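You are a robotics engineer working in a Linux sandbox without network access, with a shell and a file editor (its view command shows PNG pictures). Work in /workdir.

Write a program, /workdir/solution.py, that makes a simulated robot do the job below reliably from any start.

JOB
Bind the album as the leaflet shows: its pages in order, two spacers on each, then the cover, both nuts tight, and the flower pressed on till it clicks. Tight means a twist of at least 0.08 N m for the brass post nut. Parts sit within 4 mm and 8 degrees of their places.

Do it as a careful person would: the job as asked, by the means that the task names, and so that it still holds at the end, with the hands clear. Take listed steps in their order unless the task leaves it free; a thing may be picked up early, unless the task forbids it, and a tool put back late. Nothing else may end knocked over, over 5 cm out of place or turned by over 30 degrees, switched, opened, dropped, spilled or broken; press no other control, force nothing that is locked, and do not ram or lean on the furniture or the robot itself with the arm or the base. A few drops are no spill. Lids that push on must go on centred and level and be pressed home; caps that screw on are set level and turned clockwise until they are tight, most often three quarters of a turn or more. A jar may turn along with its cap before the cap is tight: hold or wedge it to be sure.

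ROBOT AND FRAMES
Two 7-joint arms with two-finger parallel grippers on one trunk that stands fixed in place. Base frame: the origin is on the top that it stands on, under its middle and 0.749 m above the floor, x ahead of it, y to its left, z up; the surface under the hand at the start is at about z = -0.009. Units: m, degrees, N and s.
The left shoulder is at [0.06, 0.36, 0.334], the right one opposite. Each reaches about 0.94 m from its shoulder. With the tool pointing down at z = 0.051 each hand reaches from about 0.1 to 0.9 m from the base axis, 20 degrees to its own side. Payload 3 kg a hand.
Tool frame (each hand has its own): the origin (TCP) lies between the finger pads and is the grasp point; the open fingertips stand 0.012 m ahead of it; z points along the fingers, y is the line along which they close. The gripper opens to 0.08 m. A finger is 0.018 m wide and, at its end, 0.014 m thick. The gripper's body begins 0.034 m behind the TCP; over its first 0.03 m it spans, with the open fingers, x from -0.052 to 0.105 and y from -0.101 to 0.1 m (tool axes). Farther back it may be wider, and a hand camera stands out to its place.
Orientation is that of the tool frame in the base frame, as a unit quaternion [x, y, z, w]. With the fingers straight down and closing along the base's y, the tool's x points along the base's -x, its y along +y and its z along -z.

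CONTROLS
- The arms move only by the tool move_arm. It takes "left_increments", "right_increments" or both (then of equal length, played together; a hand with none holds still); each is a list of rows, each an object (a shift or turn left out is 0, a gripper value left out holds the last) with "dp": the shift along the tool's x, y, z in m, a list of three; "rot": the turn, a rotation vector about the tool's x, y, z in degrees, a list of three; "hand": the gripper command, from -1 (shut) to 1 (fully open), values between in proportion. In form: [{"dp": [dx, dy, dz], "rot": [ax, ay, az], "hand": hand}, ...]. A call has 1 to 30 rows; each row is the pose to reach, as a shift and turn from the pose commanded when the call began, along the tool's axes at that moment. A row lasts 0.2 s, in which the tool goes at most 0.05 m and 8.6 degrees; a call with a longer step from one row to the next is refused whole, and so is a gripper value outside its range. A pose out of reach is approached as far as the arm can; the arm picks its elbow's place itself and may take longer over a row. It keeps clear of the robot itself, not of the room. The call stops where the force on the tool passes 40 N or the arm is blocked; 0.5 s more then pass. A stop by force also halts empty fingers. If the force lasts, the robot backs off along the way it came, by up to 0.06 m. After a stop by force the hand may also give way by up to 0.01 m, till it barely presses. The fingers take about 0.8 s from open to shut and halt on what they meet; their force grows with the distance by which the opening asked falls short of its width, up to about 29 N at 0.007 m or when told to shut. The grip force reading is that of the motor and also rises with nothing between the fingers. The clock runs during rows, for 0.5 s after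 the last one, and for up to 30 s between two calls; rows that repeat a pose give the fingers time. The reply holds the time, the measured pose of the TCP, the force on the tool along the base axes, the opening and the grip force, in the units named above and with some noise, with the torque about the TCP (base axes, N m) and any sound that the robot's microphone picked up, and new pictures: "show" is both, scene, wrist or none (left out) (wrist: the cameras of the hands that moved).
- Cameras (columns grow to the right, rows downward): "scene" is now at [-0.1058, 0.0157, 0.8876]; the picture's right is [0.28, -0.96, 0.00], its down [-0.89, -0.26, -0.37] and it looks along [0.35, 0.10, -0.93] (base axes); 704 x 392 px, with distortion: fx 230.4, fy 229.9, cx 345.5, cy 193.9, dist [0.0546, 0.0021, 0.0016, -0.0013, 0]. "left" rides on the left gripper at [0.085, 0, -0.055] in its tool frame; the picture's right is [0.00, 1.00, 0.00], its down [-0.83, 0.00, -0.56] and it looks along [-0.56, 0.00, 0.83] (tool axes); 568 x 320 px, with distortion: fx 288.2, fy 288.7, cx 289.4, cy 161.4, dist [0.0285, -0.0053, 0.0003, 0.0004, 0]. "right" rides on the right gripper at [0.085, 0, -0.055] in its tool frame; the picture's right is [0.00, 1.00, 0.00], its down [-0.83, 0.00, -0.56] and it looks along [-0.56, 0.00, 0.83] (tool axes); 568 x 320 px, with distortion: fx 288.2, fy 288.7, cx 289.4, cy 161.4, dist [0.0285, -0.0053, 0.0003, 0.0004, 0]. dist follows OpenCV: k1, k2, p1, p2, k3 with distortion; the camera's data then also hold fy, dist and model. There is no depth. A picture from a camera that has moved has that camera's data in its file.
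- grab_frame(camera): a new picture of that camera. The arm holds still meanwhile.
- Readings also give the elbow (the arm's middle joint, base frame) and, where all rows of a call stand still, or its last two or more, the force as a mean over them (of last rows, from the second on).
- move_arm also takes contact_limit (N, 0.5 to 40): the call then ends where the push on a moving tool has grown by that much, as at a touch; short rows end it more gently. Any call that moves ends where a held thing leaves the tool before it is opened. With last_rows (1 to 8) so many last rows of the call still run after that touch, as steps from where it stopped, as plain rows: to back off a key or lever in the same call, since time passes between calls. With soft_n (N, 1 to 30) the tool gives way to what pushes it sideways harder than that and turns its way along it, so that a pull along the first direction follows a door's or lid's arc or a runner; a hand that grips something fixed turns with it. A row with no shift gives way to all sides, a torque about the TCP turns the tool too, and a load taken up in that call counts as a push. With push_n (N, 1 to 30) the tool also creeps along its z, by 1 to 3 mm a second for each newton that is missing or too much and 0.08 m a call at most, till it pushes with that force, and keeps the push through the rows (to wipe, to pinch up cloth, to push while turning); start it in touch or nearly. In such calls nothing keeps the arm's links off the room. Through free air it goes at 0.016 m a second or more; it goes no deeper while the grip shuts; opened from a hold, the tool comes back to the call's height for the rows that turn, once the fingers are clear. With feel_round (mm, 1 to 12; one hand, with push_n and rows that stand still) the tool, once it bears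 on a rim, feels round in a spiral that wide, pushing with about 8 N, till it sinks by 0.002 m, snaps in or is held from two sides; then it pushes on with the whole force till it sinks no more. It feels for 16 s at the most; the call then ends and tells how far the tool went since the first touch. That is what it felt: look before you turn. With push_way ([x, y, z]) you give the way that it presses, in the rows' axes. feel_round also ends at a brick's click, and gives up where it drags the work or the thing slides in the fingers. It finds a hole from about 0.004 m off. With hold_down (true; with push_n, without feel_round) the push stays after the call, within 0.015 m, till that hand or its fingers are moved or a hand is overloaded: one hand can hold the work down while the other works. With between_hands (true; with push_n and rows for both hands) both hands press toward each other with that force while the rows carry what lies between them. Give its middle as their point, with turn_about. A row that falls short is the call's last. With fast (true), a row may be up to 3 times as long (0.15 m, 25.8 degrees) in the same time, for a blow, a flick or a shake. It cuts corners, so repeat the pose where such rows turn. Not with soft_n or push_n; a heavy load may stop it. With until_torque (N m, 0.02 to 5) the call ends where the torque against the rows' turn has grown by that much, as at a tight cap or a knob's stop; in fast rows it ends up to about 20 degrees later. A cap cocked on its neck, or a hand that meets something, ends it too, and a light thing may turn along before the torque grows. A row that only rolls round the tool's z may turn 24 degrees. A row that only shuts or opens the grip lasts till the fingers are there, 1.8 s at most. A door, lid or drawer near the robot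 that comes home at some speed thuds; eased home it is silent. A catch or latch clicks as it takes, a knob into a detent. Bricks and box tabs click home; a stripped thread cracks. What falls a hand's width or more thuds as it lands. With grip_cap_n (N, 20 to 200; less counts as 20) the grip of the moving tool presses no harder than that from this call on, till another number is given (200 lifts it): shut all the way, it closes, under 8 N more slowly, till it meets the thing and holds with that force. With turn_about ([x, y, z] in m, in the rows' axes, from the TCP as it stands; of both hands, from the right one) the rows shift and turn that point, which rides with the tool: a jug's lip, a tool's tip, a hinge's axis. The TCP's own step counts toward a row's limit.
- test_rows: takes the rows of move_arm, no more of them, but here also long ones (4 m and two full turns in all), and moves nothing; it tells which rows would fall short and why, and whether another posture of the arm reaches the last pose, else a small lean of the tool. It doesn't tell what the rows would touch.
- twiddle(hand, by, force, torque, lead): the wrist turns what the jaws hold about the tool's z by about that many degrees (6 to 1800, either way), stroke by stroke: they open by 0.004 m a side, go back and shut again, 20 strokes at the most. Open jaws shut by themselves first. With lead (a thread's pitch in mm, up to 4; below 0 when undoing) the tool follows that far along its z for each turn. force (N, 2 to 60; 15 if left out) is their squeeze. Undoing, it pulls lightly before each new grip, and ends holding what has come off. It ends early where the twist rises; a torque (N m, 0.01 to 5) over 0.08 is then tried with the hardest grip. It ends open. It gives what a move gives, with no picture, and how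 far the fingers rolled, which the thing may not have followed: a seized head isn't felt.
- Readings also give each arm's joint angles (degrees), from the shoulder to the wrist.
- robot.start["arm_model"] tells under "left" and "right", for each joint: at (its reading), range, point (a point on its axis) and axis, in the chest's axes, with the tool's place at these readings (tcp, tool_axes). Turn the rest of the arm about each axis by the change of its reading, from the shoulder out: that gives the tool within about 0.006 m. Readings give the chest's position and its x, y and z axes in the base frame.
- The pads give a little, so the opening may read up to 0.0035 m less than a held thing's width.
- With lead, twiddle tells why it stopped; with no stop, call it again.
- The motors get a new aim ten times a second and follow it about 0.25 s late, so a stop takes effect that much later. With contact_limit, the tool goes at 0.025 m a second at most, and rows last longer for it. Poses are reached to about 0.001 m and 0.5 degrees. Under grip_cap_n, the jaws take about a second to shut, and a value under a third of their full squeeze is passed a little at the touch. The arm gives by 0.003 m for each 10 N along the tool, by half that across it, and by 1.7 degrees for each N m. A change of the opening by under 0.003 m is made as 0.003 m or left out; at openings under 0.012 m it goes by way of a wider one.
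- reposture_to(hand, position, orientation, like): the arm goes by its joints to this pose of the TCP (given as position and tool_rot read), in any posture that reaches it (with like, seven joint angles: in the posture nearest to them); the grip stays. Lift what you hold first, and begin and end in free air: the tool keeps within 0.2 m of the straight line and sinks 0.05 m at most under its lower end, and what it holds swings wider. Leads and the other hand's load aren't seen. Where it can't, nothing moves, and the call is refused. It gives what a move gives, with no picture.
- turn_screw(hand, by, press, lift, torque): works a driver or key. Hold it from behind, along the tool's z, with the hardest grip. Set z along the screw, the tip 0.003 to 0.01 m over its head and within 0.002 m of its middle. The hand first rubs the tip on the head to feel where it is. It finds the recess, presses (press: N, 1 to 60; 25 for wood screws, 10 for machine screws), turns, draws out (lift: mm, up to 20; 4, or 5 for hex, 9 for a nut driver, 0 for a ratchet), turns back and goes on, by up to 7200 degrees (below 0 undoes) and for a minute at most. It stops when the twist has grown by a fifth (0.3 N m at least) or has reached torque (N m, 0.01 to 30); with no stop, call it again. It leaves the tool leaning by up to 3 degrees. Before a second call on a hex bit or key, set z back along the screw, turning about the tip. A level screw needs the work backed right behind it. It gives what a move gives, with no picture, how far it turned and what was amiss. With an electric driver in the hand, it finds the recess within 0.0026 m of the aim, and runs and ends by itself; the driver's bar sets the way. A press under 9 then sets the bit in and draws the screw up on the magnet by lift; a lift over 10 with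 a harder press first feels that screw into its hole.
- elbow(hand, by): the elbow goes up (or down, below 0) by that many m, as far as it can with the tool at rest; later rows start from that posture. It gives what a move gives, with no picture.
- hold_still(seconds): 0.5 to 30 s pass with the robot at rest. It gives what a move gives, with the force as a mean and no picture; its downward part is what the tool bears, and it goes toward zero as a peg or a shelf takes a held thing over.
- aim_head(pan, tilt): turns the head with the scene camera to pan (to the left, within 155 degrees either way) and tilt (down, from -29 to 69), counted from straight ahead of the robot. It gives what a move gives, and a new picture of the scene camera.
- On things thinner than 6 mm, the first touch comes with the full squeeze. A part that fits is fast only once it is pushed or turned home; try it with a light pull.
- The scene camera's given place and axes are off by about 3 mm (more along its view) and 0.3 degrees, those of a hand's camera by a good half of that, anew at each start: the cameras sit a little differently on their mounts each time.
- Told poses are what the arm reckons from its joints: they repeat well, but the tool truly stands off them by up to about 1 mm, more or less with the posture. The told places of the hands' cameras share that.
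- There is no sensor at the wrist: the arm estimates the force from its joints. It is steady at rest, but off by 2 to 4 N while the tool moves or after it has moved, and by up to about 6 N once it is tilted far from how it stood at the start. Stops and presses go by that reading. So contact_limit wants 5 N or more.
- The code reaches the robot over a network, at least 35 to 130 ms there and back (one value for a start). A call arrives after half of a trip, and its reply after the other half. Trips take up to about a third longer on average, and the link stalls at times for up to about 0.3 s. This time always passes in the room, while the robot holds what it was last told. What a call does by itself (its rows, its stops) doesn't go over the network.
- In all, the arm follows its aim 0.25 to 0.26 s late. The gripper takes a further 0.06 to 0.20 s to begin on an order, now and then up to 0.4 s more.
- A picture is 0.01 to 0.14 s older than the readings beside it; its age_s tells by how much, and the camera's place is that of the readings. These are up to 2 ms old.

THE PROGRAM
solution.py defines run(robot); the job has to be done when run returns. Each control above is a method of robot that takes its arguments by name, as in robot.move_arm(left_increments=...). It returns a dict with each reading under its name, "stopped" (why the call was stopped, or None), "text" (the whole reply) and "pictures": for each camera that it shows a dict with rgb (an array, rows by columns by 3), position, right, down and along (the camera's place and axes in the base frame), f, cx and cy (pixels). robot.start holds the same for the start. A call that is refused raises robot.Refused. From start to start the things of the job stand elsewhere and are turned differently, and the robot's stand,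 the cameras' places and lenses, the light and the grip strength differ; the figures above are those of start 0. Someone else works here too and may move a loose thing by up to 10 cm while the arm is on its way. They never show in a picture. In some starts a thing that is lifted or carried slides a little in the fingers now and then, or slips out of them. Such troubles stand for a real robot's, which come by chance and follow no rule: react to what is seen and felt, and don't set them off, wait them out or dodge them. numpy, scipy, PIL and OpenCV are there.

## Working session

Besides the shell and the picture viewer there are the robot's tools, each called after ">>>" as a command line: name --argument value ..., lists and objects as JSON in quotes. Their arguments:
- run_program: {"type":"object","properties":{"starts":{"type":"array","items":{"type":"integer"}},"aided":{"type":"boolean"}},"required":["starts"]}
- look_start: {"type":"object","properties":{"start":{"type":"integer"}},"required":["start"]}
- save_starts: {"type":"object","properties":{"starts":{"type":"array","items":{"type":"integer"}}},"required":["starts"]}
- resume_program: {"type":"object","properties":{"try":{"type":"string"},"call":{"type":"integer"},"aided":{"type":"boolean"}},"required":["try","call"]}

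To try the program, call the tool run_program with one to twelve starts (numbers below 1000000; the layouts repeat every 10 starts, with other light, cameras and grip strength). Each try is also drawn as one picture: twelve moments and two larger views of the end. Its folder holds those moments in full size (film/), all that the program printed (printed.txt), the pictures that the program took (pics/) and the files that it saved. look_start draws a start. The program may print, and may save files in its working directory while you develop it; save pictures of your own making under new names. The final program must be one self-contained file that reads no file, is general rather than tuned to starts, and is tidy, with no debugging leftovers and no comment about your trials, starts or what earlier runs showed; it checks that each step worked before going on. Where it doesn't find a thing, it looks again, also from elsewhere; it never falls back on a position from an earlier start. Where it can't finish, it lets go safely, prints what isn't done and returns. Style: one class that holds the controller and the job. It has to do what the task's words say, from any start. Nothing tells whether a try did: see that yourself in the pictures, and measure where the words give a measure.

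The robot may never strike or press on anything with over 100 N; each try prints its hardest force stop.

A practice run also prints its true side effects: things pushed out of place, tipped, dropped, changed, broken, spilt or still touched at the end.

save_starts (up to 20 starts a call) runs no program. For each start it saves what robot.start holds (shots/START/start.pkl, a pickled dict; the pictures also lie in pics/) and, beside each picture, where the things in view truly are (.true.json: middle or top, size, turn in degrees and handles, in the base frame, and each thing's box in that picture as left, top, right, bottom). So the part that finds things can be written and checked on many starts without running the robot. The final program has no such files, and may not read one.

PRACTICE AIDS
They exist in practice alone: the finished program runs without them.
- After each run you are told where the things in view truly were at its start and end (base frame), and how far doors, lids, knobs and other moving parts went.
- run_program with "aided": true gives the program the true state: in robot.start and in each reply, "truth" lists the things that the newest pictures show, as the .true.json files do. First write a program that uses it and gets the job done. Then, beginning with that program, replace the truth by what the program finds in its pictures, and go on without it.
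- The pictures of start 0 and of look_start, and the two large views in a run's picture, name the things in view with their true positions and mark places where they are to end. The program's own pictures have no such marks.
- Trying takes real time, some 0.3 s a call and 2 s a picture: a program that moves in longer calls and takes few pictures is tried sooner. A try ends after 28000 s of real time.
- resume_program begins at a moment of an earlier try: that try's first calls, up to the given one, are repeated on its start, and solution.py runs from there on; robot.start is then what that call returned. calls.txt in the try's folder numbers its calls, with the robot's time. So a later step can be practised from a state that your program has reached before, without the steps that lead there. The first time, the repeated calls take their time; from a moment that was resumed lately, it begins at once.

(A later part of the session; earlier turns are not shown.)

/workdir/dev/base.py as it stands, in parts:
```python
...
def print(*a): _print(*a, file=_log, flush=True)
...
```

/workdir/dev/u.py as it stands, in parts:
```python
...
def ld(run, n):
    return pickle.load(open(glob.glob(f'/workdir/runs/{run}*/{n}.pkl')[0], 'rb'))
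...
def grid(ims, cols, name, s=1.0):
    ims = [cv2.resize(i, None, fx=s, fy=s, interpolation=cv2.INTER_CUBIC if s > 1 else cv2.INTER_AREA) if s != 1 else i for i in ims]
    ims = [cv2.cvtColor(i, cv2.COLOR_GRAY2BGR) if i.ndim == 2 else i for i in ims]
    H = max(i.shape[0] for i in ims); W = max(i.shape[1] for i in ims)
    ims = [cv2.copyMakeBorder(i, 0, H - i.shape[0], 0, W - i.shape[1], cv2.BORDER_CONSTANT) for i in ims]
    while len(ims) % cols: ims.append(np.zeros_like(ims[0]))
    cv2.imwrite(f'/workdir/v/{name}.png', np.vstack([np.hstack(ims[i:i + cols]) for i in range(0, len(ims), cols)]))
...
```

View /workdir/v/a.png

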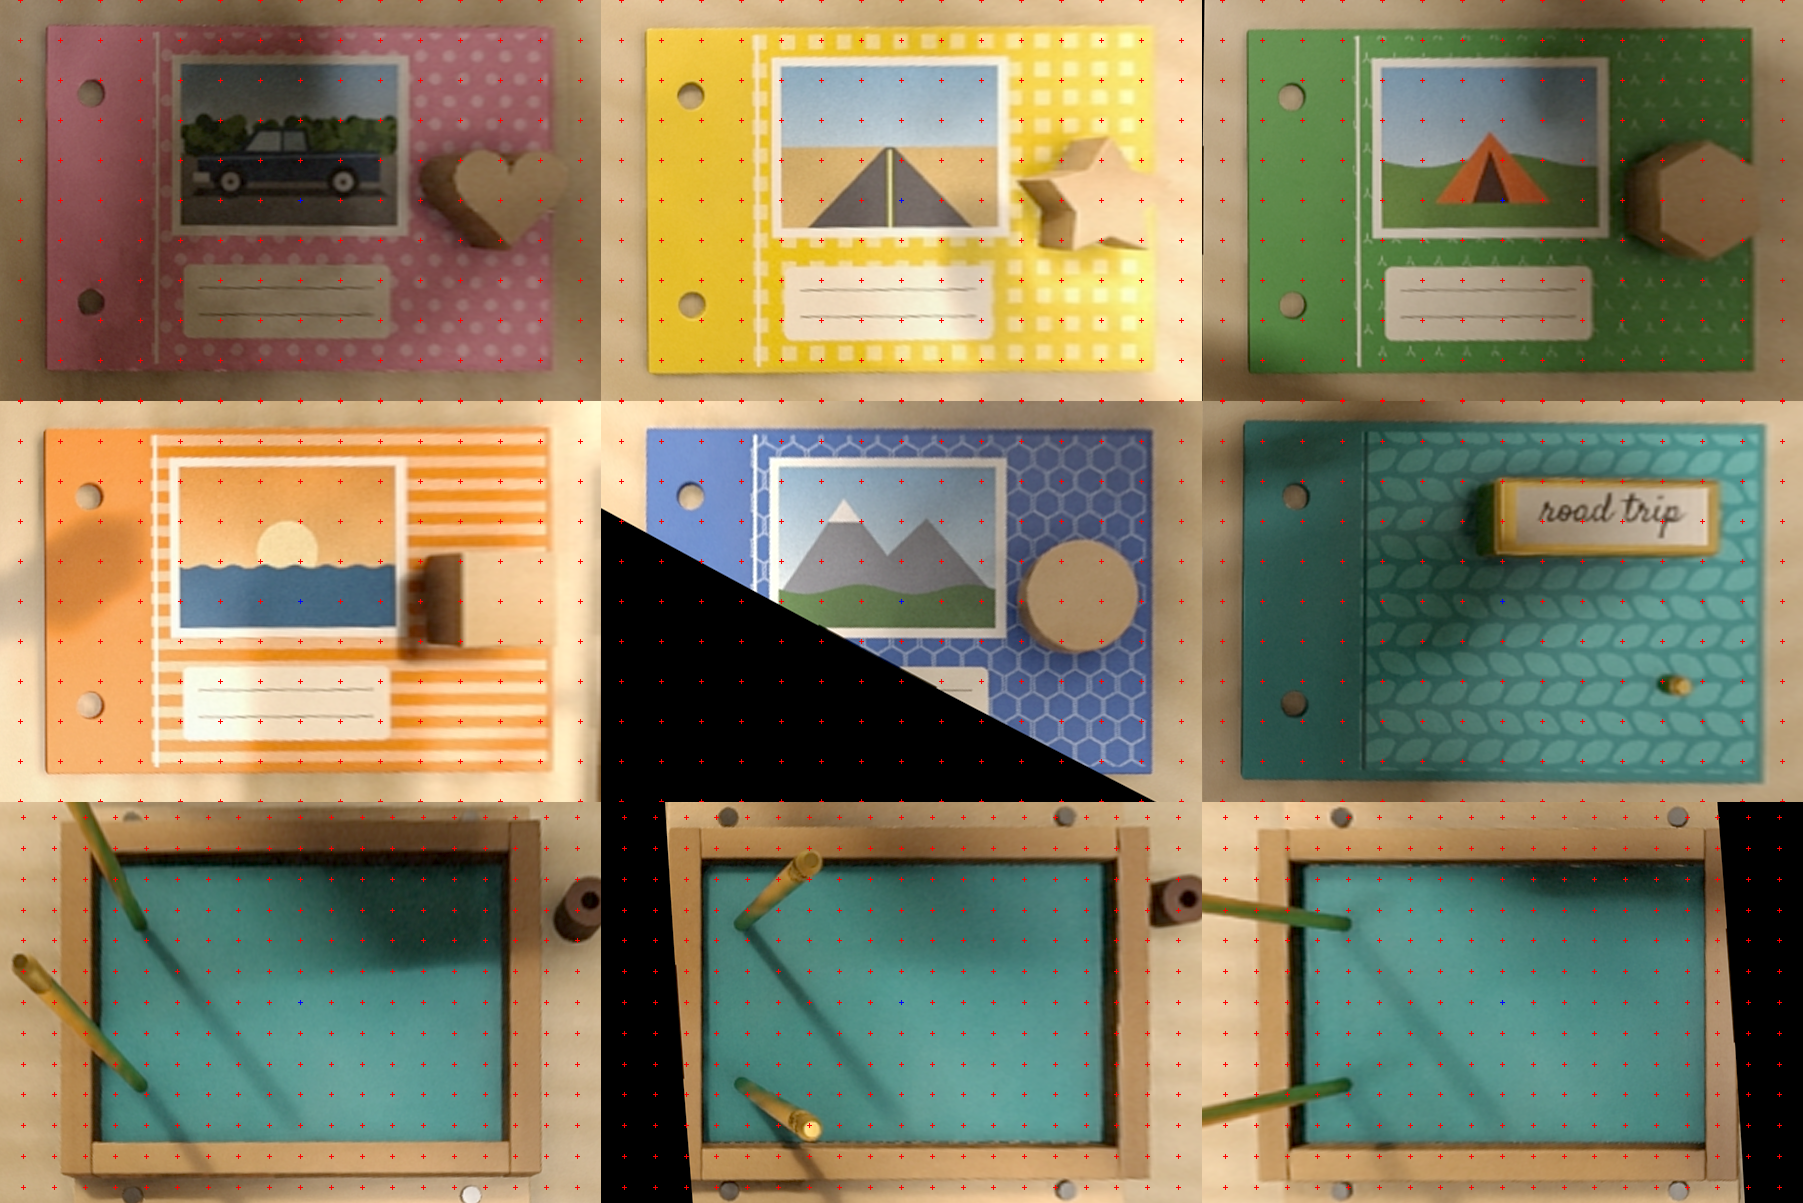

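```bash
mkdir -p /workdir/src && cd /workdir/src && cat > a_head.py <<'EOF'
"""Binds the post album: five pages with two spacers on each, the cover, two nuts and the flower.

Lengths are in metres and angles in degrees. The pose of a thing is (x, y, z, yaw, pitch) of the
middle of its underside in the base frame.
"""
import heapq
import itertools
from types import SimpleNamespace

import cv2
import numpy as np
from scipy.spatial.transform import Rotation

EOF
cat > b_kit.py <<'EOF'
# ---------------------------------------------------------------------------- the album kit

PAGES = ('pink', 'yellow', 'green', 'blue', 'orange')  # in the leaflet's order
SHEETS = PAGES + ('cover',)
SMALL_PARTS = ('spacer', 'nut', 'flower')
SIZE = {**{page: (0.126, 0.086, 0.002) for page in PAGES},
        'cover': (0.13, 0.09, 0.003), 'board': (0.13, 0.09, 0.003),
        'spacer': (0.016, 0.016, 0.008), 'nut': (0.022, 0.022, 0.011), 'flower': (0.025, 0.025, 0.009)}
LAYER = SIZE['pink'][2] + SIZE['spacer'][2]

# Places on a sheet or the board, from its middle; rectangles are (x0, x1, y0, y1).
HOLES = np.array([(-0.052, 0.026, 0), (-0.052, -0.026, 0)])
STUD = np.array([0.041, -0.021, SIZE['cover'][2]])
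PHOTO = (-0.032, 0.027, -0.0091, 0.0357)
CAPTION = (-0.029, 0.023, -0.035, -0.0165)
CHIP = (0.033, 0.055, -0.011, 0.011)
LABEL = (-0.008, 0.044, 0.011, 0.029)
HANDLE_HEIGHT = 0.008  # of a page's wooden chip and of the cover's label
HOLE_RADIUS, POST_RADIUS, STUD_RADIUS, STUD_HEIGHT = 0.00325, 0.0025, 0.0021, 0.004
BOARD_FACE, POST_TOP = 0.009, 0.068  # above the table
JIG = (0.154, 0.134, 0.016)
LEAFLET = (0.42, 0.193, 0.265)
LEAFLET_RUN = 0.134  # how far the top of its face stands behind the foot

# Redness and yellowness, counted from those of pale wood.
WOOD = np.array([0.13, 0.24], np.float32)
COLOURS = {'pink': (0.38, -0.32), 'yellow': (0.12, 0.66), 'green': (-0.72, 0.5), 'blue': (-0.45, -0.87),
           'orange': (0.62, 0.33), 'cover': (-0.8, -0.21), 'board': (-0.83, -0.21)}


# ---------------------------------------------------------------------------- geometry

def rot_z(angle):
    c, s = np.cos(np.radians(angle)), np.sin(np.radians(angle))
    o = np.zeros_like(c)
    return np.stack([c, -s, o, s, c, o, o, o, o + 1], -1).reshape(np.shape(c) + (3, 3))


def rot_y(angle):
    c, s = np.cos(np.radians(angle)), np.sin(np.radians(angle))
    o = np.zeros_like(c)
    return np.stack([c, o, s, o, o + 1, o, -s, o, c], -1).reshape(np.shape(c) + (3, 3))


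def wrap(angle, period=360):
    return (angle + period / 2) % period - period / 2


def heading(vector):
    return np.degrees(np.arctan2(vector[1], vector[0]))


def length(vectors):
    return np.linalg.norm(vectors, axis=-1)


def up(height):
    return np.array([0, 0, height], float)


def axes_of(pose):
    return rot_z(pose[..., 3]) @ rot_y(pose[..., 4])


def on(pose, points):
    """Where points of a thing are when it has this pose."""
    return pose[:3] + np.asarray(points) @ axes_of(pose).T


EOF
cat > c_vis.py <<'EOF'
# ---------------------------------------------------------------------------- outlines
# An outline has one row for each point: its place (3), the normal that points away from the
# thing's colour (3), and how much lower the edge is seen where that side faces the camera.

def line_edge(start, end, normal, count, drop=0.0):
    return np.c_[np.linspace(start, end, count + 2)[1:-1], np.tile([*normal, drop], (count, 1))]


def box_edge(rectangle, z, drop=0.0, sense=1):
    x0, x1, y0, y1 = rectangle
    along, across = int((x1 - x0) / 0.004), int((y1 - y0) / 0.004)
    return np.vstack([line_edge((x0, y0, z), (x1, y0, z), (0, -sense, 0), along, drop),
                      line_edge((x0, y1, z), (x1, y1, z), (0, sense, 0), along, drop),
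                      line_edge((x0, y0, z), (x0, y1, z), (-sense, 0, 0), across, drop),
                      line_edge((x1, y0, z), (x1, y1, z), (sense, 0, 0), across, drop)])


def round_edge(middle, radius, drop=0.0, sense=1, angles=range(0, 360, 12)):
    outward = rot_z(np.array(angles, float))[:, :, 0]
    return np.c_[middle + radius * outward, sense * outward, np.full(len(outward), drop)]


def outline_of(kind):
    long, wide, high = SIZE[kind]
    if kind == 'flower':
        return np.vstack([round_edge(rot_z(petal) @ (0.008, 0, high), 0.0045, high,
                                     angles=range(petal - 60, petal + 61, 30)) for petal in range(0, 360, 60)])
    if kind in SMALL_PARTS:
        return round_edge(up(high), long / 2, high)
    edges = [box_edge((-long / 2, long / 2, -wide / 2, wide / 2), high, high)]
    if kind in SHEETS:
        edges += [round_edge(hole + up(high), HOLE_RADIUS, high, -1, range(0, 360, 30)) for hole in HOLES]
    if kind in PAGES:
        edges += [box_edge(PHOTO, high, sense=-1), box_edge(CAPTION, high, sense=-1)]
    return np.vstack(edges)


def pin_edge(top, radius, height, bearing):
    """The outline of an upright pin for a camera that looks along the bearing."""
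    sides = [rot_z(bearing + turn)[:, 0] for turn in (-90, 90)]
    return np.vstack([line_edge(top + radius * side, top + radius * side - up(height), side, 10) for side in sides]
                     + [round_edge(top, radius, angles=bearing + np.linspace(-50, 50, 10))])


# ---------------------------------------------------------------------------- pictures

CAMERA_PLACE = np.array([0.0852, 0, -0.0554])
CAMERA_AXES = np.array([(0, 1, 0), (-0.827, 0, -0.5622), (-0.5622, 0, 0.827)])
FINGER = np.array([(x, y, z) for x in (-0.011, 0.011)
                   for y, z in ((-0.001, 0.012), (0.015, 0.012), (-0.001, -0.01), (0.031, -0.026), (0.01, -0.034))])


def project(view, points):
    """The pixels of points; those far outside the field of view get (-1, -1)."""
    local = (np.asarray(points) - view.position).astype(np.float32) @ view.axes.T.astype(np.float32)
    depth = np.maximum(local[..., 2], 1e-3)
    x, y = local[..., 0] / depth, local[..., 1] / depth
    k1, k2, p1, p2, k3 = view.distortion
    r2 = np.minimum(x * x + y * y, 4)
    gain = 1 + r2 * (k1 + r2 * (k2 + r2 * k3))
    pixels = np.stack([view.f * (x * gain + 2 * p1 * x * y + p2 * (r2 + 2 * x * x)) + view.cx,
                       view.fy * (y * gain + p1 * (r2 + 2 * y * y) + 2 * p2 * x * y) + view.cy], -1)
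    return np.where((r2 < 4)[..., None], pixels, -1).astype(np.float32)


def sample(view, image, points):
    """The values of an image at a two-dimensional array of points; NaN where they aren't seen."""
    return cv2.remap(image, project(view, points), None, cv2.INTER_LINEAR, borderValue=(np.nan,) * 4)


def make_view(picture, gap=None, mount_error=(0, 0, 0)):
    """A picture as tones (log brightness, redness, yellowness), with its camera.

    For a hand's camera, gap is the opening of the fingers, which are blanked out."""
    rgb = cv2.GaussianBlur(np.asarray(picture['rgb'], np.float32), (0, 0), 0.6) + 6
    mean = rgb.mean(2, keepdims=True)
    view = SimpleNamespace(
        tones=np.dstack([np.log(mean), -np.diff(rgb) / mean - WOOD]),
        position=np.array(picture['position'], float),
        axes=np.array([picture['right'], picture['down'], picture['along']], float),
        f=picture['f'], fy=picture.get('fy', picture['f']), cx=picture['cx'], cy=picture['cy'],
        distortion=[float(k) for k in picture.get('dist', [0] * 5)])
    view.tool_axes = view.axes.T @ CAMERA_AXES
    view.tcp = view.position - view.tool_axes @ CAMERA_PLACE
    view.position = view.position + view.tool_axes @ mount_error
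    for side in (-1, 1) if gap is not None else ():
        corners = view.tcp + ((FINGER + (0, gap / 2, 0)) * (1, side, 1)) @ view.tool_axes.T
        cv2.fillConvexPoly(view.tones, cv2.convexHull(project(view, corners).round().astype(int)), (np.nan,) * 3)
    return view


def likeness(tones, kind):
    """An image that is higher on a thing of this kind than around it."""
    light, red, yellow = np.moveaxis(tones, -1, 0)
    if kind in COLOURS:
        a, b = (float(c) for c in COLOURS[kind] / np.sum(np.square(COLOURS[kind])))
        return np.clip(a * red + b * yellow - np.abs(a * yellow - b * red), 0, 1)
    if kind == 'spacer':
        return 1.5 * red - light - 2 * np.maximum(yellow - 0.15, 0)
    if kind == 'nut':
        return 2 * yellow + 3 * np.maximum(light - 5.2, 0)
    if kind == 'flower':
        return light - 3 * np.hypot(red + 0.08, yellow + 0.16)
    return -light


def contrasts(view, image, outline, poses, reach):
    """For each pose and each point of an outline, the image just inside less the image just outside."""
    turn = axes_of(poses).transpose(0, 2, 1)
    points, normals = poses[:, None, :3] + outline[:, :3] @ turn, outline[:, 3:6] @ turn
    facing = np.sum(normals * (view.position - points), -1) > 0
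    points = points - (facing * outline[:, 6])[..., None] * turn[:, None, 2]
    step = sample(view, image, points - reach * normals) - sample(view, image, points + reach * normals)
    return length(step) if image.ndim == 3 else step


def fit(view, image, outline, pose, spread):
    """The pose near the given one at which the outline lies best on the image's edges.

    Also gives the contrast that is found at each point of the outline."""
    dice = np.random.default_rng(0)
    pixel = length(pose[:3] - view.position) / view.f
    lever = np.radians(length(outline[:, :2]).max()) / 2
    scatter = np.diag(np.square(spread))
    for _ in range(14):
        poses = dice.multivariate_normal(pose, scatter, 250, check_valid='ignore')
        reach = np.sqrt(np.max(np.diag(scatter) * np.square([1, 1, 0.5, lever, lever])))
        step = contrasts(view, image, outline, poses, np.clip(reach, 1.2 * pixel, max(0.003, 4 * pixel)))
        score = np.nan_to_num(np.tanh(2 * step)).sum(1)
        best = poses[np.argsort(-score)[:25]]
        scatter = 0.7 * (best - pose).T @ (best - pose) / len(best) + 0.3 * scatter
        pose = best.mean(0)
    return pose, contrasts(view, image, outline, pose[None], 2 * pixel)[0]


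def support(steps, least):
    """The share of an outline's visible points that have an edge; nothing if most of it is hidden."""
    seen = steps[~np.isnan(steps)]
    return np.mean(seen > least) if len(seen) > 0.3 * len(steps) else 0.0


def top_view(view, z, cell):
    """The level plane at height z that a camera sees steeply enough: its points and their tones."""
    reach = 1.7 * (view.position[2] - z)
    steps = np.arange(-reach, reach, cell)
    points = np.stack(np.meshgrid(view.position[0] + steps, view.position[1] + steps, z), -1)[:, :, 0]
    tones = sample(view, view.tones, points)
    tones[length(points[..., :2] - view.position[:2]) > reach] = np.nan
    x, y, wide, high = cv2.boundingRect(np.isfinite(tones[..., 0]).astype(np.uint8))
    return points[y:y + high + 1, x:x + wide + 1], tones[y:y + high + 1, x:x + wide + 1]


def peaks(image, apart, least, most):
    """Rows and columns of the highest local peaks of an image."""
    image = image.copy()
    for _ in range(most):
        _, value, _, (column, row) = cv2.minMaxLoc(image)
        if value < least:
            return
        yield row, column
        cv2.circle(image, (column, row), int(apart), least - 1, -1)


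def sheet_stencil(kind, yaw, cell, half):
    """Weights that add up to 1 on a sheet's colour and to -1 where it can't be."""
    steps = np.arange(-half, half + 1) * cell
    x, y, _ = np.moveaxis(np.stack(np.meshgrid(steps, steps, 0), -1)[:, :, 0] @ rot_z(yaw), -1, 0)

    def within(x0, x1, y0, y1, rim=0.0):
        return (x > x0 - rim) & (x < x1 + rim) & (y > y0 - rim) & (y < y1 + rim)

    long, wide, _ = SIZE[kind]
    border = (-long / 2, long / 2, -wide / 2, wide / 2)
    coloured, plain = within(*border), [within(*border, 0.009) & ~within(*border)]
    if kind in PAGES:
        plain.append(within(*CAPTION) | within(*CHIP))
        coloured &= ~within(*PHOTO)
    elif kind == 'cover':
        plain.append(within(*LABEL))
    coloured &= ~plain[-1]
    return (coloured / coloured.sum() - np.mean([part / part.sum() for part in plain], 0)).astype(np.float32)


def find_sheets(view, kinds, z):
    """Yields (kind, pose, score) for the sheets of these kinds that seem to lie at height z."""
    cell, half, room = 0.003, 31, 50
    points, tones = top_view(view, z + SIZE['cover'][2], cell)
    for kind in kinds:
        image = np.pad(np.nan_to_num(np.clip(2.5 * likeness(tones, kind) - 0.4, 0, 1), nan=0.2), room,
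                       constant_values=0.2)
        for row, column in peaks(cv2.blur(image, (25, 25))[room:-room, room:-room], 25, 0.25, 3):
            patch = image[row:row + 2 * room + 1, column:column + 2 * room + 1]
            matches = {yaw: cv2.minMaxLoc(cv2.matchTemplate(patch, sheet_stencil(kind, yaw, cell, half), cv2.TM_CCORR))
                       for yaw in range(-180, 180, 6)}
            yaw = max(matches, key=lambda turn: matches[turn][1])
            _, match, _, corner = matches[yaw]
            if match < 0.35:
                continue
            rough = np.r_[points[row, column, :2] + (np.array(corner) + half - room) * cell, z, yaw, 0]
            pose, steps = fit(view, likeness(view.tones, kind), outline_of(kind), rough, (0.002, 0.002, 0, 2.5, 0))
            yield kind, pose, match * support(steps, 0.1)


def judge_part(view, kind, rough, spread=0.002):
    """The pose of a small part near a rough one, and how much it looks like its kind (0 to 1)."""
    image, outline = likeness(view.tones, kind), outline_of(kind)
    pose, steps = fit(view, image, outline, rough, (spread, spread, 0, 15 if kind == 'flower' else 0, 0))
    wide, _, high = SIZE[kind]
    ring, heart = (np.median(sample(view, view.tones, on(pose, round_edge(up(high), radius)[None, :, :3]))[0], 0)
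                   for radius in (0.33 * wide, 0.001))
    pixel = length(pose[:3] - view.position) / view.f
    whole = contrasts(view, image, outline, pose[None], max(0.003, 3 * pixel))[0]
    return pose, steps, whole, ring, heart


def find_small_parts(view, kinds, z):
    """Yields (kind, pose, score) for the small parts of these kinds that seem to lie at height z."""
    cell = 0.002
    points, tones = top_view(view, z + 0.005, cell)
    for kind in kinds:
        image = likeness(tones, kind)
        image = np.nan_to_num(image, nan=np.nanmedian(image))
        radius = SIZE[kind][0] / 2 / cell
        blurred = cv2.GaussianBlur(image, (0, 0), radius / 2.5)
        around = [np.roll(blurred, np.round(2 * radius * rot_z(turn)[:2, 0]).astype(int), (0, 1))
                  for turn in range(0, 360, 30)]
        for row, column in peaks(blurred - np.sort(around, 0)[-2], 2 * radius, 0.12, 25):
            yield kind, *judge_part(view, kind, np.r_[points[row, column, :2], z, 0, 0])


EOF
cd ../dev && cat > tv.py <<'EOF'
import sys, time, pickle, glob
from u import ld, bgr, grid
exec(''.join(open('/workdir/src/'+f).read() for f in ('a_head.py','b_kit.py','c_vis.py')))
np.set_printoptions(suppress=True,linewidth=220,precision=3)
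TR=pickle.load(open('/workdir/dev/truth.pkl','rb'))
def kind_of(n):
    if 'album page' in n: return n.split()[0]
    for k,w in (('cover','front cover'),('board','back board'),('spacer','spacer'),('nut','post nut'),('flower','flower'),('leaflet','album leaflet')):
        if w in n: return k
def truth(s):
    out=[]
    for t in TR[s%10]:
        k=kind_of(t['name'])
        if k and not any(o[0]==k and length(o[1][:2]-t['centre'][:2])<.005 for o in out): out.append((k,np.r_[t['centre'][:2],0,t['yaw'],0]))
    extra={2:(0.318,0.17,0,-89,0),9:(0.323,-0.176,0,-86,0),7:(0.3385,0.1495,0,-87,0)}
    if s%10 in extra and not any(o[0]=='board' for o in out): out.append(('board',np.array(extra[s%10])))
    return out
def table_of(s):
    return [t for t in ld(f'007_start{s}','scene0')['truth'] if 'page' in t['name'] or 'spacer' in t['name']][0]['foot_top_z'][0]
EOF
cat > tv1.py <<'EOF'
from tv import *
import collections
for s in range(10,20):
    T=truth(s); z=table_of(s); best=collections.defaultdict(list); false=collections.defaultdict(list); t0=time.time()
    for h in ('left','right'):
        for k in range(6):
            v=make_view(ld(f'007_start{s}',f'{h}{k}')['pic'],0.08)
            for kind,pose,score in [*find_sheets(v,SHEETS,-.005),*find_sheets(v,['board'],.001)]:
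                m=[p for kk,p in T if kk==kind and length(p[:2]-pose[:2])<.015 and abs(wrap(p[3]-pose[3],180 if kind=='board' else 360))<5]
                (best if m else false)[kind].append(round(float(score),2))
                if not m and score>.45: print('   FALSE',s,h,k,kind,pose,round(score,2))
    print(s,round(time.time()-t0,1),' '.join(f'{k}:{sorted(best[k])[::-1][:2]}/{max(false[k],default=0)}' for k in SHEETS+('board',)))
EOF
python3 tv1.py
```

```text
   FALSE 10 left 1 board [  0.366  -0.021   0.001 -94.575   0.   ] 0.83
   FALSE 10 left 1 board [  0.366  -0.021   0.001 -94.575   0.   ] 0.83
   FALSE 10 left 2 board [  0.365  -0.024   0.001 -94.695   0.   ] 0.83
   FALSE 10 left 4 board [  0.365  -0.023   0.001 -94.653   0.   ] 0.81
   FALSE 10 right 1 board [  0.362  -0.034   0.001 -94.751   0.   ] 0.84
   FALSE 10 right 1 board [  0.362  -0.034   0.001 -94.751   0.   ] 0.84
   FALSE 10 right 2 board [  0.365  -0.034   0.001 -94.745   0.   ] 0.84
   FALSE 10 right 3 board [  0.366  -0.032   0.001 -94.897   0.   ] 0.74
   FALSE 10 right 3 board [  0.366  -0.032   0.001 -94.897   0.   ] 0.74
   FALSE 10 right 4 board [  0.362  -0.033   0.001 -94.757   0.   ] 0.86
   FALSE 10 right 4 board [  0.362  -0.033   0.001 -94.757   0.   ] 0.86
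10 10.5 pink:[0.84, 0.84]/0 yellow:[0.77, 0.77]/0 green:[0.81, 0.81]/0 blue:[0.79, 0.79]/0 orange:[0.66, 0.66]/0 cover:[0.94, 0.93]/0.29 board:[0.95, 0.95]/0.86
   FALSE 11 left 2 cover [  0.346  -0.073  -0.005 -94.094   0.   ] 0.49
   FALSE 11 left 2 board [   0.368   -0.267    0.001 -116.311    0.   ] 0.81
   FALSE 11 right 1 board [   0.369   -0.267    0.001 -116.479    0.   ] 0.81
   FALSE 11 right 3 board [   0.369   -0.268    0.001 -116.348    0.   ] 0.82
   FALSE 11 right 4 board [   0.369   -0.268    0.001 -116.403    0.   ] 0.82
   FALSE 11 right 5 board [   0.368   -0.268    0.001 -116.461    0.   ] 0.81
   FALSE 11 right 5 board [   0.368   -0.268    0.001 -116.461    0.   ] 0.81
11 12.4 pink:[0.8, 0.8]/0.2 yellow:[0.79, 0.79]/0 green:[0.81, 0.81]/0 blue:[0.82, 0.82]/0 orange:[0.69, 0.69]/0 cover:[0.91, 0.91]/0.49 board:[0.91, 0.91]/0.82
   FALSE 12 left 1 board [  0.371  -0.012   0.001 -83.281   0.   ] 0.85
   FALSE 12 left 2 board [  0.369  -0.012   0.001 -83.303   0.   ] 0.86
   FALSE 12 left 3 board [  0.37   -0.014   0.001 -82.422   0.   ] 0.56
   FALSE 12 left 4 board [  0.372  -0.011   0.001 -83.295   0.   ] 0.85
   FALSE 12 right 1 board [  0.367  -0.016   0.001 -83.091   0.   ] 0.85
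   FALSE 12 right 1 board [  0.367  -0.016   0.001 -83.091   0.   ] 0.85
   FALSE 12 right 2 board [  0.367  -0.016   0.001 -83.185   0.   ] 0.85
   FALSE 12 right 3 board [  0.368  -0.015   0.001 -83.854   0.   ] 0.67
   FALSE 12 right 3 board [  0.368  -0.015   0.001 -83.85    0.   ] 0.51
   FALSE 12 right 4 board [  0.368  -0.014   0.001 -83.291   0.   ] 0.86
   FALSE 12 right 4 board [  0.368  -0.014   0.001 -83.291   0.   ] 0.86
12 11.4 pink:[0.79, 0.79]/0.25 yellow:[0.71, 0.71]/0 green:[0.75, 0.75]/0 blue:[0.85, 0.85]/0 orange:[0.54, 0.54]/0 cover:[0.91, 0.9]/0.43 board:[0.91, 0.91]/0.86
   FALSE 13 left 1 board [   0.352    0.067    0.001 -119.003    0.   ] 0.85
   FALSE 13 left 2 board [   0.352    0.064    0.001 -119.073    0.   ] 0.84
   FALSE 13 left 3 board [   0.352    0.064    0.001 -119.065    0.   ] 0.84
   FALSE 13 left 4 board [   0.353    0.066    0.001 -119.114    0.   ] 0.82
   FALSE 13 right 1 board [   0.355    0.055    0.001 -118.505    0.   ] 0.73
   FALSE 13 right 1 board [   0.355    0.055    0.001 -118.505    0.   ] 0.73
   FALSE 13 right 2 board [   0.354    0.06     0.001 -119.311    0.   ] 0.84
   FALSE 13 right 4 board [   0.356    0.057    0.001 -117.55     0.   ] 0.55
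   FALSE 13 right 4 board [   0.356    0.057    0.001 -117.55     0.   ] 0.55
13 10.5 pink:[0.8, 0.8]/0 yellow:[0.78, 0.78]/0 green:[0.83, 0.83]/0 blue:[0.85, 0.85]/0 orange:[0.75, 0.75]/0 cover:[0.93, 0.93]/0.42 board:[0.95, 0.95]/0.85
   FALSE 14 left 1 board [  0.39    0.037   0.001 -80.897   0.   ] 0.81
   FALSE 14 left 2 board [  0.391   0.034   0.001 -80.922   0.   ] 0.81
   FALSE 14 left 3 board [  0.392   0.031   0.001 -79.986   0.   ] 0.67
   FALSE 14 left 4 board [  0.39    0.037   0.001 -80.482   0.   ] 0.8
   FALSE 14 right 1 board [  0.39    0.026   0.001 -80.968   0.   ] 0.81
   FALSE 14 right 1 board [  0.39    0.026   0.001 -80.968   0.   ] 0.81
   FALSE 14 right 2 board [  0.387   0.028   0.001 -80.894   0.   ] 0.81
   FALSE 14 right 4 board [  0.389   0.027   0.001 -80.747   0.   ] 0.64
14 10.2 pink:[0.81, 0.81]/0 yellow:[0.6, 0.6]/0 green:[0.81, 0.81]/0 blue:[0.81, 0.81]/0 orange:[0.61, 0.61]/0.05 cover:[0.9, 0.88]/0.42 board:[0.97, 0.93]/0.81
   FALSE 15 left 2 board [   0.202   -0.009    0.001 -178.945    0.   ] 0.82
   FALSE 15 left 3 board [   0.202   -0.007    0.001 -178.791    0.   ] 0.82
   FALSE 15 left 3 board [   0.202   -0.007    0.001 -178.791    0.   ] 0.82
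   FALSE 15 left 4 board [   0.207   -0.002    0.001 -178.918    0.   ] 0.83
   FALSE 15 left 4 board [   0.207   -0.002    0.001 -178.918    0.   ] 0.83
   FALSE 15 right 2 board [   0.202   -0.012    0.001 -178.75     0.   ] 0.83
   FALSE 15 right 3 board [   0.202   -0.012    0.001 -178.838    0.   ] 0.83
   FALSE 15 right 4 board [   0.204   -0.014    0.001 -178.69     0.   ] 0.81
15 12.6 pink:[0.78, 0.78]/0 yellow:[0.79, 0.79]/0 green:[0.79, 0.79]/0 blue:[0.73, 0.73]/0 orange:[0.72, 0.72]/0.04 cover:[0.93, 0.93]/0.4 board:[0.94, 0.94]/0.83
   FALSE 16 left 1 board [  0.427   0.227   0.001 -87.347   0.   ] 0.81
   FALSE 16 left 2 board [  0.426   0.23    0.001 -87.151   0.   ] 0.67
   FALSE 16 left 2 board [  0.426   0.23    0.001 -87.162   0.   ] 0.58
   FALSE 16 left 3 board [  0.427   0.227   0.001 -87.028   0.   ] 0.69
   FALSE 16 left 4 board [  0.429   0.227   0.001 -87.214   0.   ] 0.7
   FALSE 16 left 5 board [  0.429   0.229   0.001 -86.726   0.   ] 0.74
   FALSE 16 right 2 board [  0.425   0.224   0.001 -87.295   0.   ] 0.8
   FALSE 16 right 2 board [  0.425   0.224   0.001 -87.295   0.   ] 0.8
16 8.9 pink:[0.74, 0.74]/0 yellow:[0.56, 0.56]/0 green:[0.72, 0.72]/0 blue:[0.72, 0.72]/0 orange:[0.45]/0 cover:[0.89, 0.85]/0.17 board:[0.9, 0.9]/0.81
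   FALSE 17 left 1 board [  0.37   -0.009   0.001 -94.813   0.   ] 0.84
   FALSE 17 left 2 board [  0.368  -0.009   0.001 -94.911   0.   ] 0.84
   FALSE 17 left 3 board [  0.37   -0.012   0.001 -93.751   0.   ] 0.58
   FALSE 17 left 4 board [  0.372  -0.009   0.001 -94.844   0.   ] 0.86
   FALSE 17 right 1 board [  0.368  -0.014   0.001 -94.969   0.   ] 0.84
   FALSE 17 right 1 board [  0.368  -0.014   0.001 -94.969   0.   ] 0.84
   FALSE 17 right 2 board [  0.323   0.149   0.001 -86.825   0.   ] 0.91
   FALSE 17 right 2 board [  0.365  -0.013   0.001 -94.92    0.   ] 0.83
   FALSE 17 right 2 board [  0.323   0.149   0.001 -86.825   0.   ] 0.91
   FALSE 17 right 3 board [  0.367  -0.012   0.001 -96.13    0.   ] 0.65
   FALSE 17 right 3 board [  0.367  -0.012   0.001 -96.158   0.   ] 0.65
   FALSE 17 right 4 board [  0.368  -0.014   0.001 -95.051   0.   ] 0.85
   FALSE 17 right 4 board [  0.368  -0.014   0.001 -95.051   0.   ] 0.85
17 11.5 pink:[0.82, 0.82]/0 yellow:[0.8, 0.8]/0 green:[0.77, 0.77]/0 blue:[0.57, 0.57]/0 orange:[0.66, 0.66]/0.03 cover:[0.92, 0.92]/0.29 board:[0.89, 0.89]/0.91
   FALSE 18 left 2 board [ 0.355 -0.319  0.001 -9.034  0.   ] 0.8
   FALSE 18 right 1 board [ 0.359 -0.329  0.001 -8.516  0.   ] 0.71
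   FALSE 18 right 2 cover [  0.347  -0.152  -0.005 -87.961   0.   ] 0.5
   FALSE 18 right 2 cover [  0.347  -0.152  -0.005 -87.961   0.   ] 0.5
   FALSE 18 right 3 board [ 0.359 -0.325  0.001 -8.896  0.   ] 0.82
   FALSE 18 right 4 board [ 0.36  -0.329  0.001 -8.862  0.   ] 0.83
   FALSE 18 right 5 board [ 0.355 -0.333  0.001 -8.78   0.   ] 0.81
   FALSE 18 right 5 board [ 0.355 -0.333  0.001 -8.78   0.   ] 0.81
18 12.0 pink:[0.82, 0.82]/0.22 yellow:[0.78, 0.78]/0.03 green:[0.79, 0.79]/0 blue:[0.86, 0.86]/0 orange:[0.65, 0.65]/0.04 cover:[0.89, 0.87]/0.5 board:[0.91, 0.91]/0.83
   FALSE 19 left 2 board [  0.387  -0.352   0.001 -88.343   0.   ] 0.81
   FALSE 19 right 1 board [  0.389  -0.355   0.001 -88.537   0.   ] 0.83
   FALSE 19 right 3 board [  0.388  -0.356   0.001 -88.543   0.   ] 0.83
   FALSE 19 right 4 board [  0.39   -0.357   0.001 -88.499   0.   ] 0.85
   FALSE 19 right 5 board [  0.391  -0.358   0.001 -88.624   0.   ] 0.84
   FALSE 19 right 5 board [  0.391  -0.358   0.001 -88.624   0.   ] 0.84
19 12.1 pink:[0.82, 0.82]/0 yellow:[0.76, 0.76]/0 green:[0.8, 0.8]/0 blue:[0.83, 0.83]/0 orange:[0.7, 0.7]/0.03 cover:[0.91, 0.9]/0.43 board:[0.92, 0.92]/0.85
```

```bash
cd /workdir/dev && sed -i 's/7:(0.3385,0.1495/7:(0.326,0.1495/' tv.py && cat > tv2.py <<'EOF'
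from tv import *
from multiprocessing import Pool
def one(s):
    T=truth(s); z=table_of(s); out=[]
    B=[p for k,p in T if k=='board'][0]
    for h in ('left','right'):
        for k in range(6):
            pic=ld(f'007_start{s}',f'{h}{k}')['pic']; v=make_view(pic,0.08)
            for kind,pose,steps,whole,ring,heart in find_small_parts(v,SMALL_PARTS,z):
                b=(pose[:3]-B[:3])@rot_z(B[3])
                if abs(b[0])>.62 or abs(b[1])>.33: continue
                m=[i for i,(kk,p) in enumerate(T) if kk==kind and length(p[:2]-pose[:2])<.012]
                u,w=project(v,pose[:3]+up(.004))
                out.append(dict(s=s,v=f'{h}{k}',kind=kind,pose=pose,steps=steps,whole=whole,ring=ring,heart=heart,m=m[0] if m else -1,im=cv2.getRectSubPix(bgr(pic),(40,40),(float(u),float(w)))))
    return out
if __name__=='__main__':
    t0=time.time()
    cv2.setNumThreads(1)
    with Pool(2) as P: R=sum(P.map(one,range(10,20)),[])
    pickle.dump(R,open('/tmp/cands.pkl','wb')); print(len(R),time.time()-t0)
EOF
OMP_NUM_THREADS=1 python3 tv2.py 2>&1 | tail -3
cat > tv3.py <<'EOF'
from tv import *
R=pickle.load(open('/tmp/cands.pkl','rb'))
for kind in SMALL_PARTS:
    for t in (True,False):
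        A=[r for r in R if r['kind']==kind and (r['m']>=0)==t]
        F=np.array([[support(r['steps'],.15),support(r['whole'],.25),np.nanmedian(r['whole']),np.nanpercentile(r['whole'],20),*r['ring'],*(r['heart']-r['ring'])] for r in A])
        print(kind,t,len(A)); print(np.nanpercentile(F,[2,10,50,90,98],axis=0).round(2))
EOF
python3 tv3.py 2>/dev/null
```

```text
5305 83.53443694114685
spacer True 455
[[ 1.    0.97  0.64  0.56  3.63  0.06 -0.12 -1.4  -0.1  -0.13]
 [ 1.    1.    0.79  0.67  3.86  0.09 -0.08 -1.04 -0.06 -0.05]
 [ 1.    1.    1.33  1.07  4.18  0.18 -0.01 -0.5   0.07  0.01]
 [ 1.    1.    2.26  1.98  4.46  0.33  0.1   0.    0.35  0.06]
 [ 1.    1.    2.54  2.34  4.65  0.39  0.14  0.16  0.45  0.1 ]]
spacer False 1167
[[ 0.33  0.2   0.04 -0.1   2.89 -0.72 -0.26 -0.73 -0.11 -0.1 ]
 [ 0.47  0.4   0.16 -0.01  3.58 -0.09 -0.15 -0.4  -0.03 -0.05]
 [ 0.77  0.73  0.54  0.2   4.5   0.07  0.03 -0.03  0.02  0.01]
 [ 1.    1.    1.27  0.74  4.91  0.29  0.18  0.15  0.17  0.11]
 [ 1.    1.    1.92  1.66  5.18  0.59  0.33  0.52  0.41  0.25]]
nut True 88
[[ 1.    1.    0.65  0.57  4.19 -0.13 -0.04 -0.03 -0.01 -0.01]
 [ 1.    1.    0.7   0.62  4.54 -0.12  0.18 -0.02 -0.    0.01]
 [ 1.    1.    0.82  0.75  5.01  0.14  0.37 -0.01  0.01  0.03]
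 [ 1.    1.    1.    0.93  5.41  0.28  0.45  0.    0.02  0.05]
 [ 1.    1.    1.06  1.01  5.48  0.35  0.48  0.01  0.03  0.07]]
nut False 1875
[[ 0.2   0.    0.01 -0.22  3.92 -0.8  -0.23 -0.55 -0.28 -0.31]
 [ 0.37  0.33  0.06 -0.06  4.21 -0.68 -0.13 -0.21 -0.11 -0.13]
 [ 0.63  0.57  0.38  0.05  4.73 -0.03  0.1   0.01  0.    0.01]
 [ 0.9   0.87  0.88  0.48  5.31  0.21  0.55  0.27  0.21  0.2 ]
 [ 1.    1.    1.47  0.94  5.48  0.63  0.65  0.73  0.41  0.39]]
flower True 43
[[ 0.96  0.94  0.51  0.45  4.8  -0.12 -0.18 -0.31  0.05  0.23]
 [ 0.97  0.97  0.68  0.61  4.96 -0.09 -0.17 -0.29  0.08  0.28]
 [ 1.    1.    0.85  0.76  5.26 -0.07 -0.12 -0.25  0.14  0.48]
 [ 1.    1.    0.97  0.88  5.48 -0.04 -0.09 -0.16  0.16  0.54]
 [ 1.    1.    1.12  0.97  5.5  -0.02 -0.04 -0.14  0.19  0.6 ]]
flower False 1677
[[ 0.37  0.25  0.04 -0.34  4.31 -0.33 -0.32 -0.19 -0.15 -0.18]
 [ 0.47  0.4   0.15 -0.08  4.7  -0.22 -0.24 -0.07 -0.04 -0.06]
 [ 0.7   0.68  0.72  0.07  5.08 -0.06 -0.11  0.01 -0.   -0.  ]
 [ 0.91  0.9   1.84  0.79  5.36  0.04  0.04  0.12  0.03  0.02]
 [ 1.    0.98  2.41  1.84  5.49  0.12  0.11  0.29  0.13  0.1 ]]
```

```bash
cd /workdir/dev && cat > tv3.py <<'EOF'
from tv import *
R=pickle.load(open('/tmp/cands.pkl','rb'))
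def ok(r):
    k=r['kind']; L,a,b=r['ring']; d=r['heart']-r['ring']
    e=min(support(r['steps'],.15),support(r['whole'],.3))
    c={'spacer':0.02<a<.5 and -.2<b<.2 and d[0]<.3,'nut':-.2<a<.42 and (b>.15 or L>5.35) and np.abs(d).max()<.12,'flower':-.2<a<.05 and -.3<b<.03 and d[2]>.15}[k]
    return c and e>=.8
ims=[]
for kind in SMALL_PARTS:
    A=[r for r in R if r['kind']==kind and r['m']<0 and ok(r)]
    print(kind,'false',len(A),'true missed',sum(1 for r in R if r['kind']==kind and r['m']>=0 and not ok(r)))
    ims+=[r['im'] for r in A]
    while len(ims)%20: ims.append(np.zeros_like(ims[0]))
grid(ims,20,'a',2)
for s in range(10,20):
    T=truth(s)
    print(s,[(k,p[:2].round(3).tolist(),n) for i,(k,p) in enumerate(T) if k in SMALL_PARTS for n in [sum(1 for r in R if r['s']==s and r['m']==i and ok(r))] if n<2], sum(k=='spacer' for k,p in T))
EOF
python3 tv3.py 2>/dev/null
```

```text
spacer false 153 true missed 23
nut false 47 true missed 4
flower false 16 true missed 2
10 [] 10
11 [] 10
12 [] 10
13 [] 10
14 [] 10
15 [] 10
16 [] 10
17 [] 10
18 [] 10
19 [] 10
```

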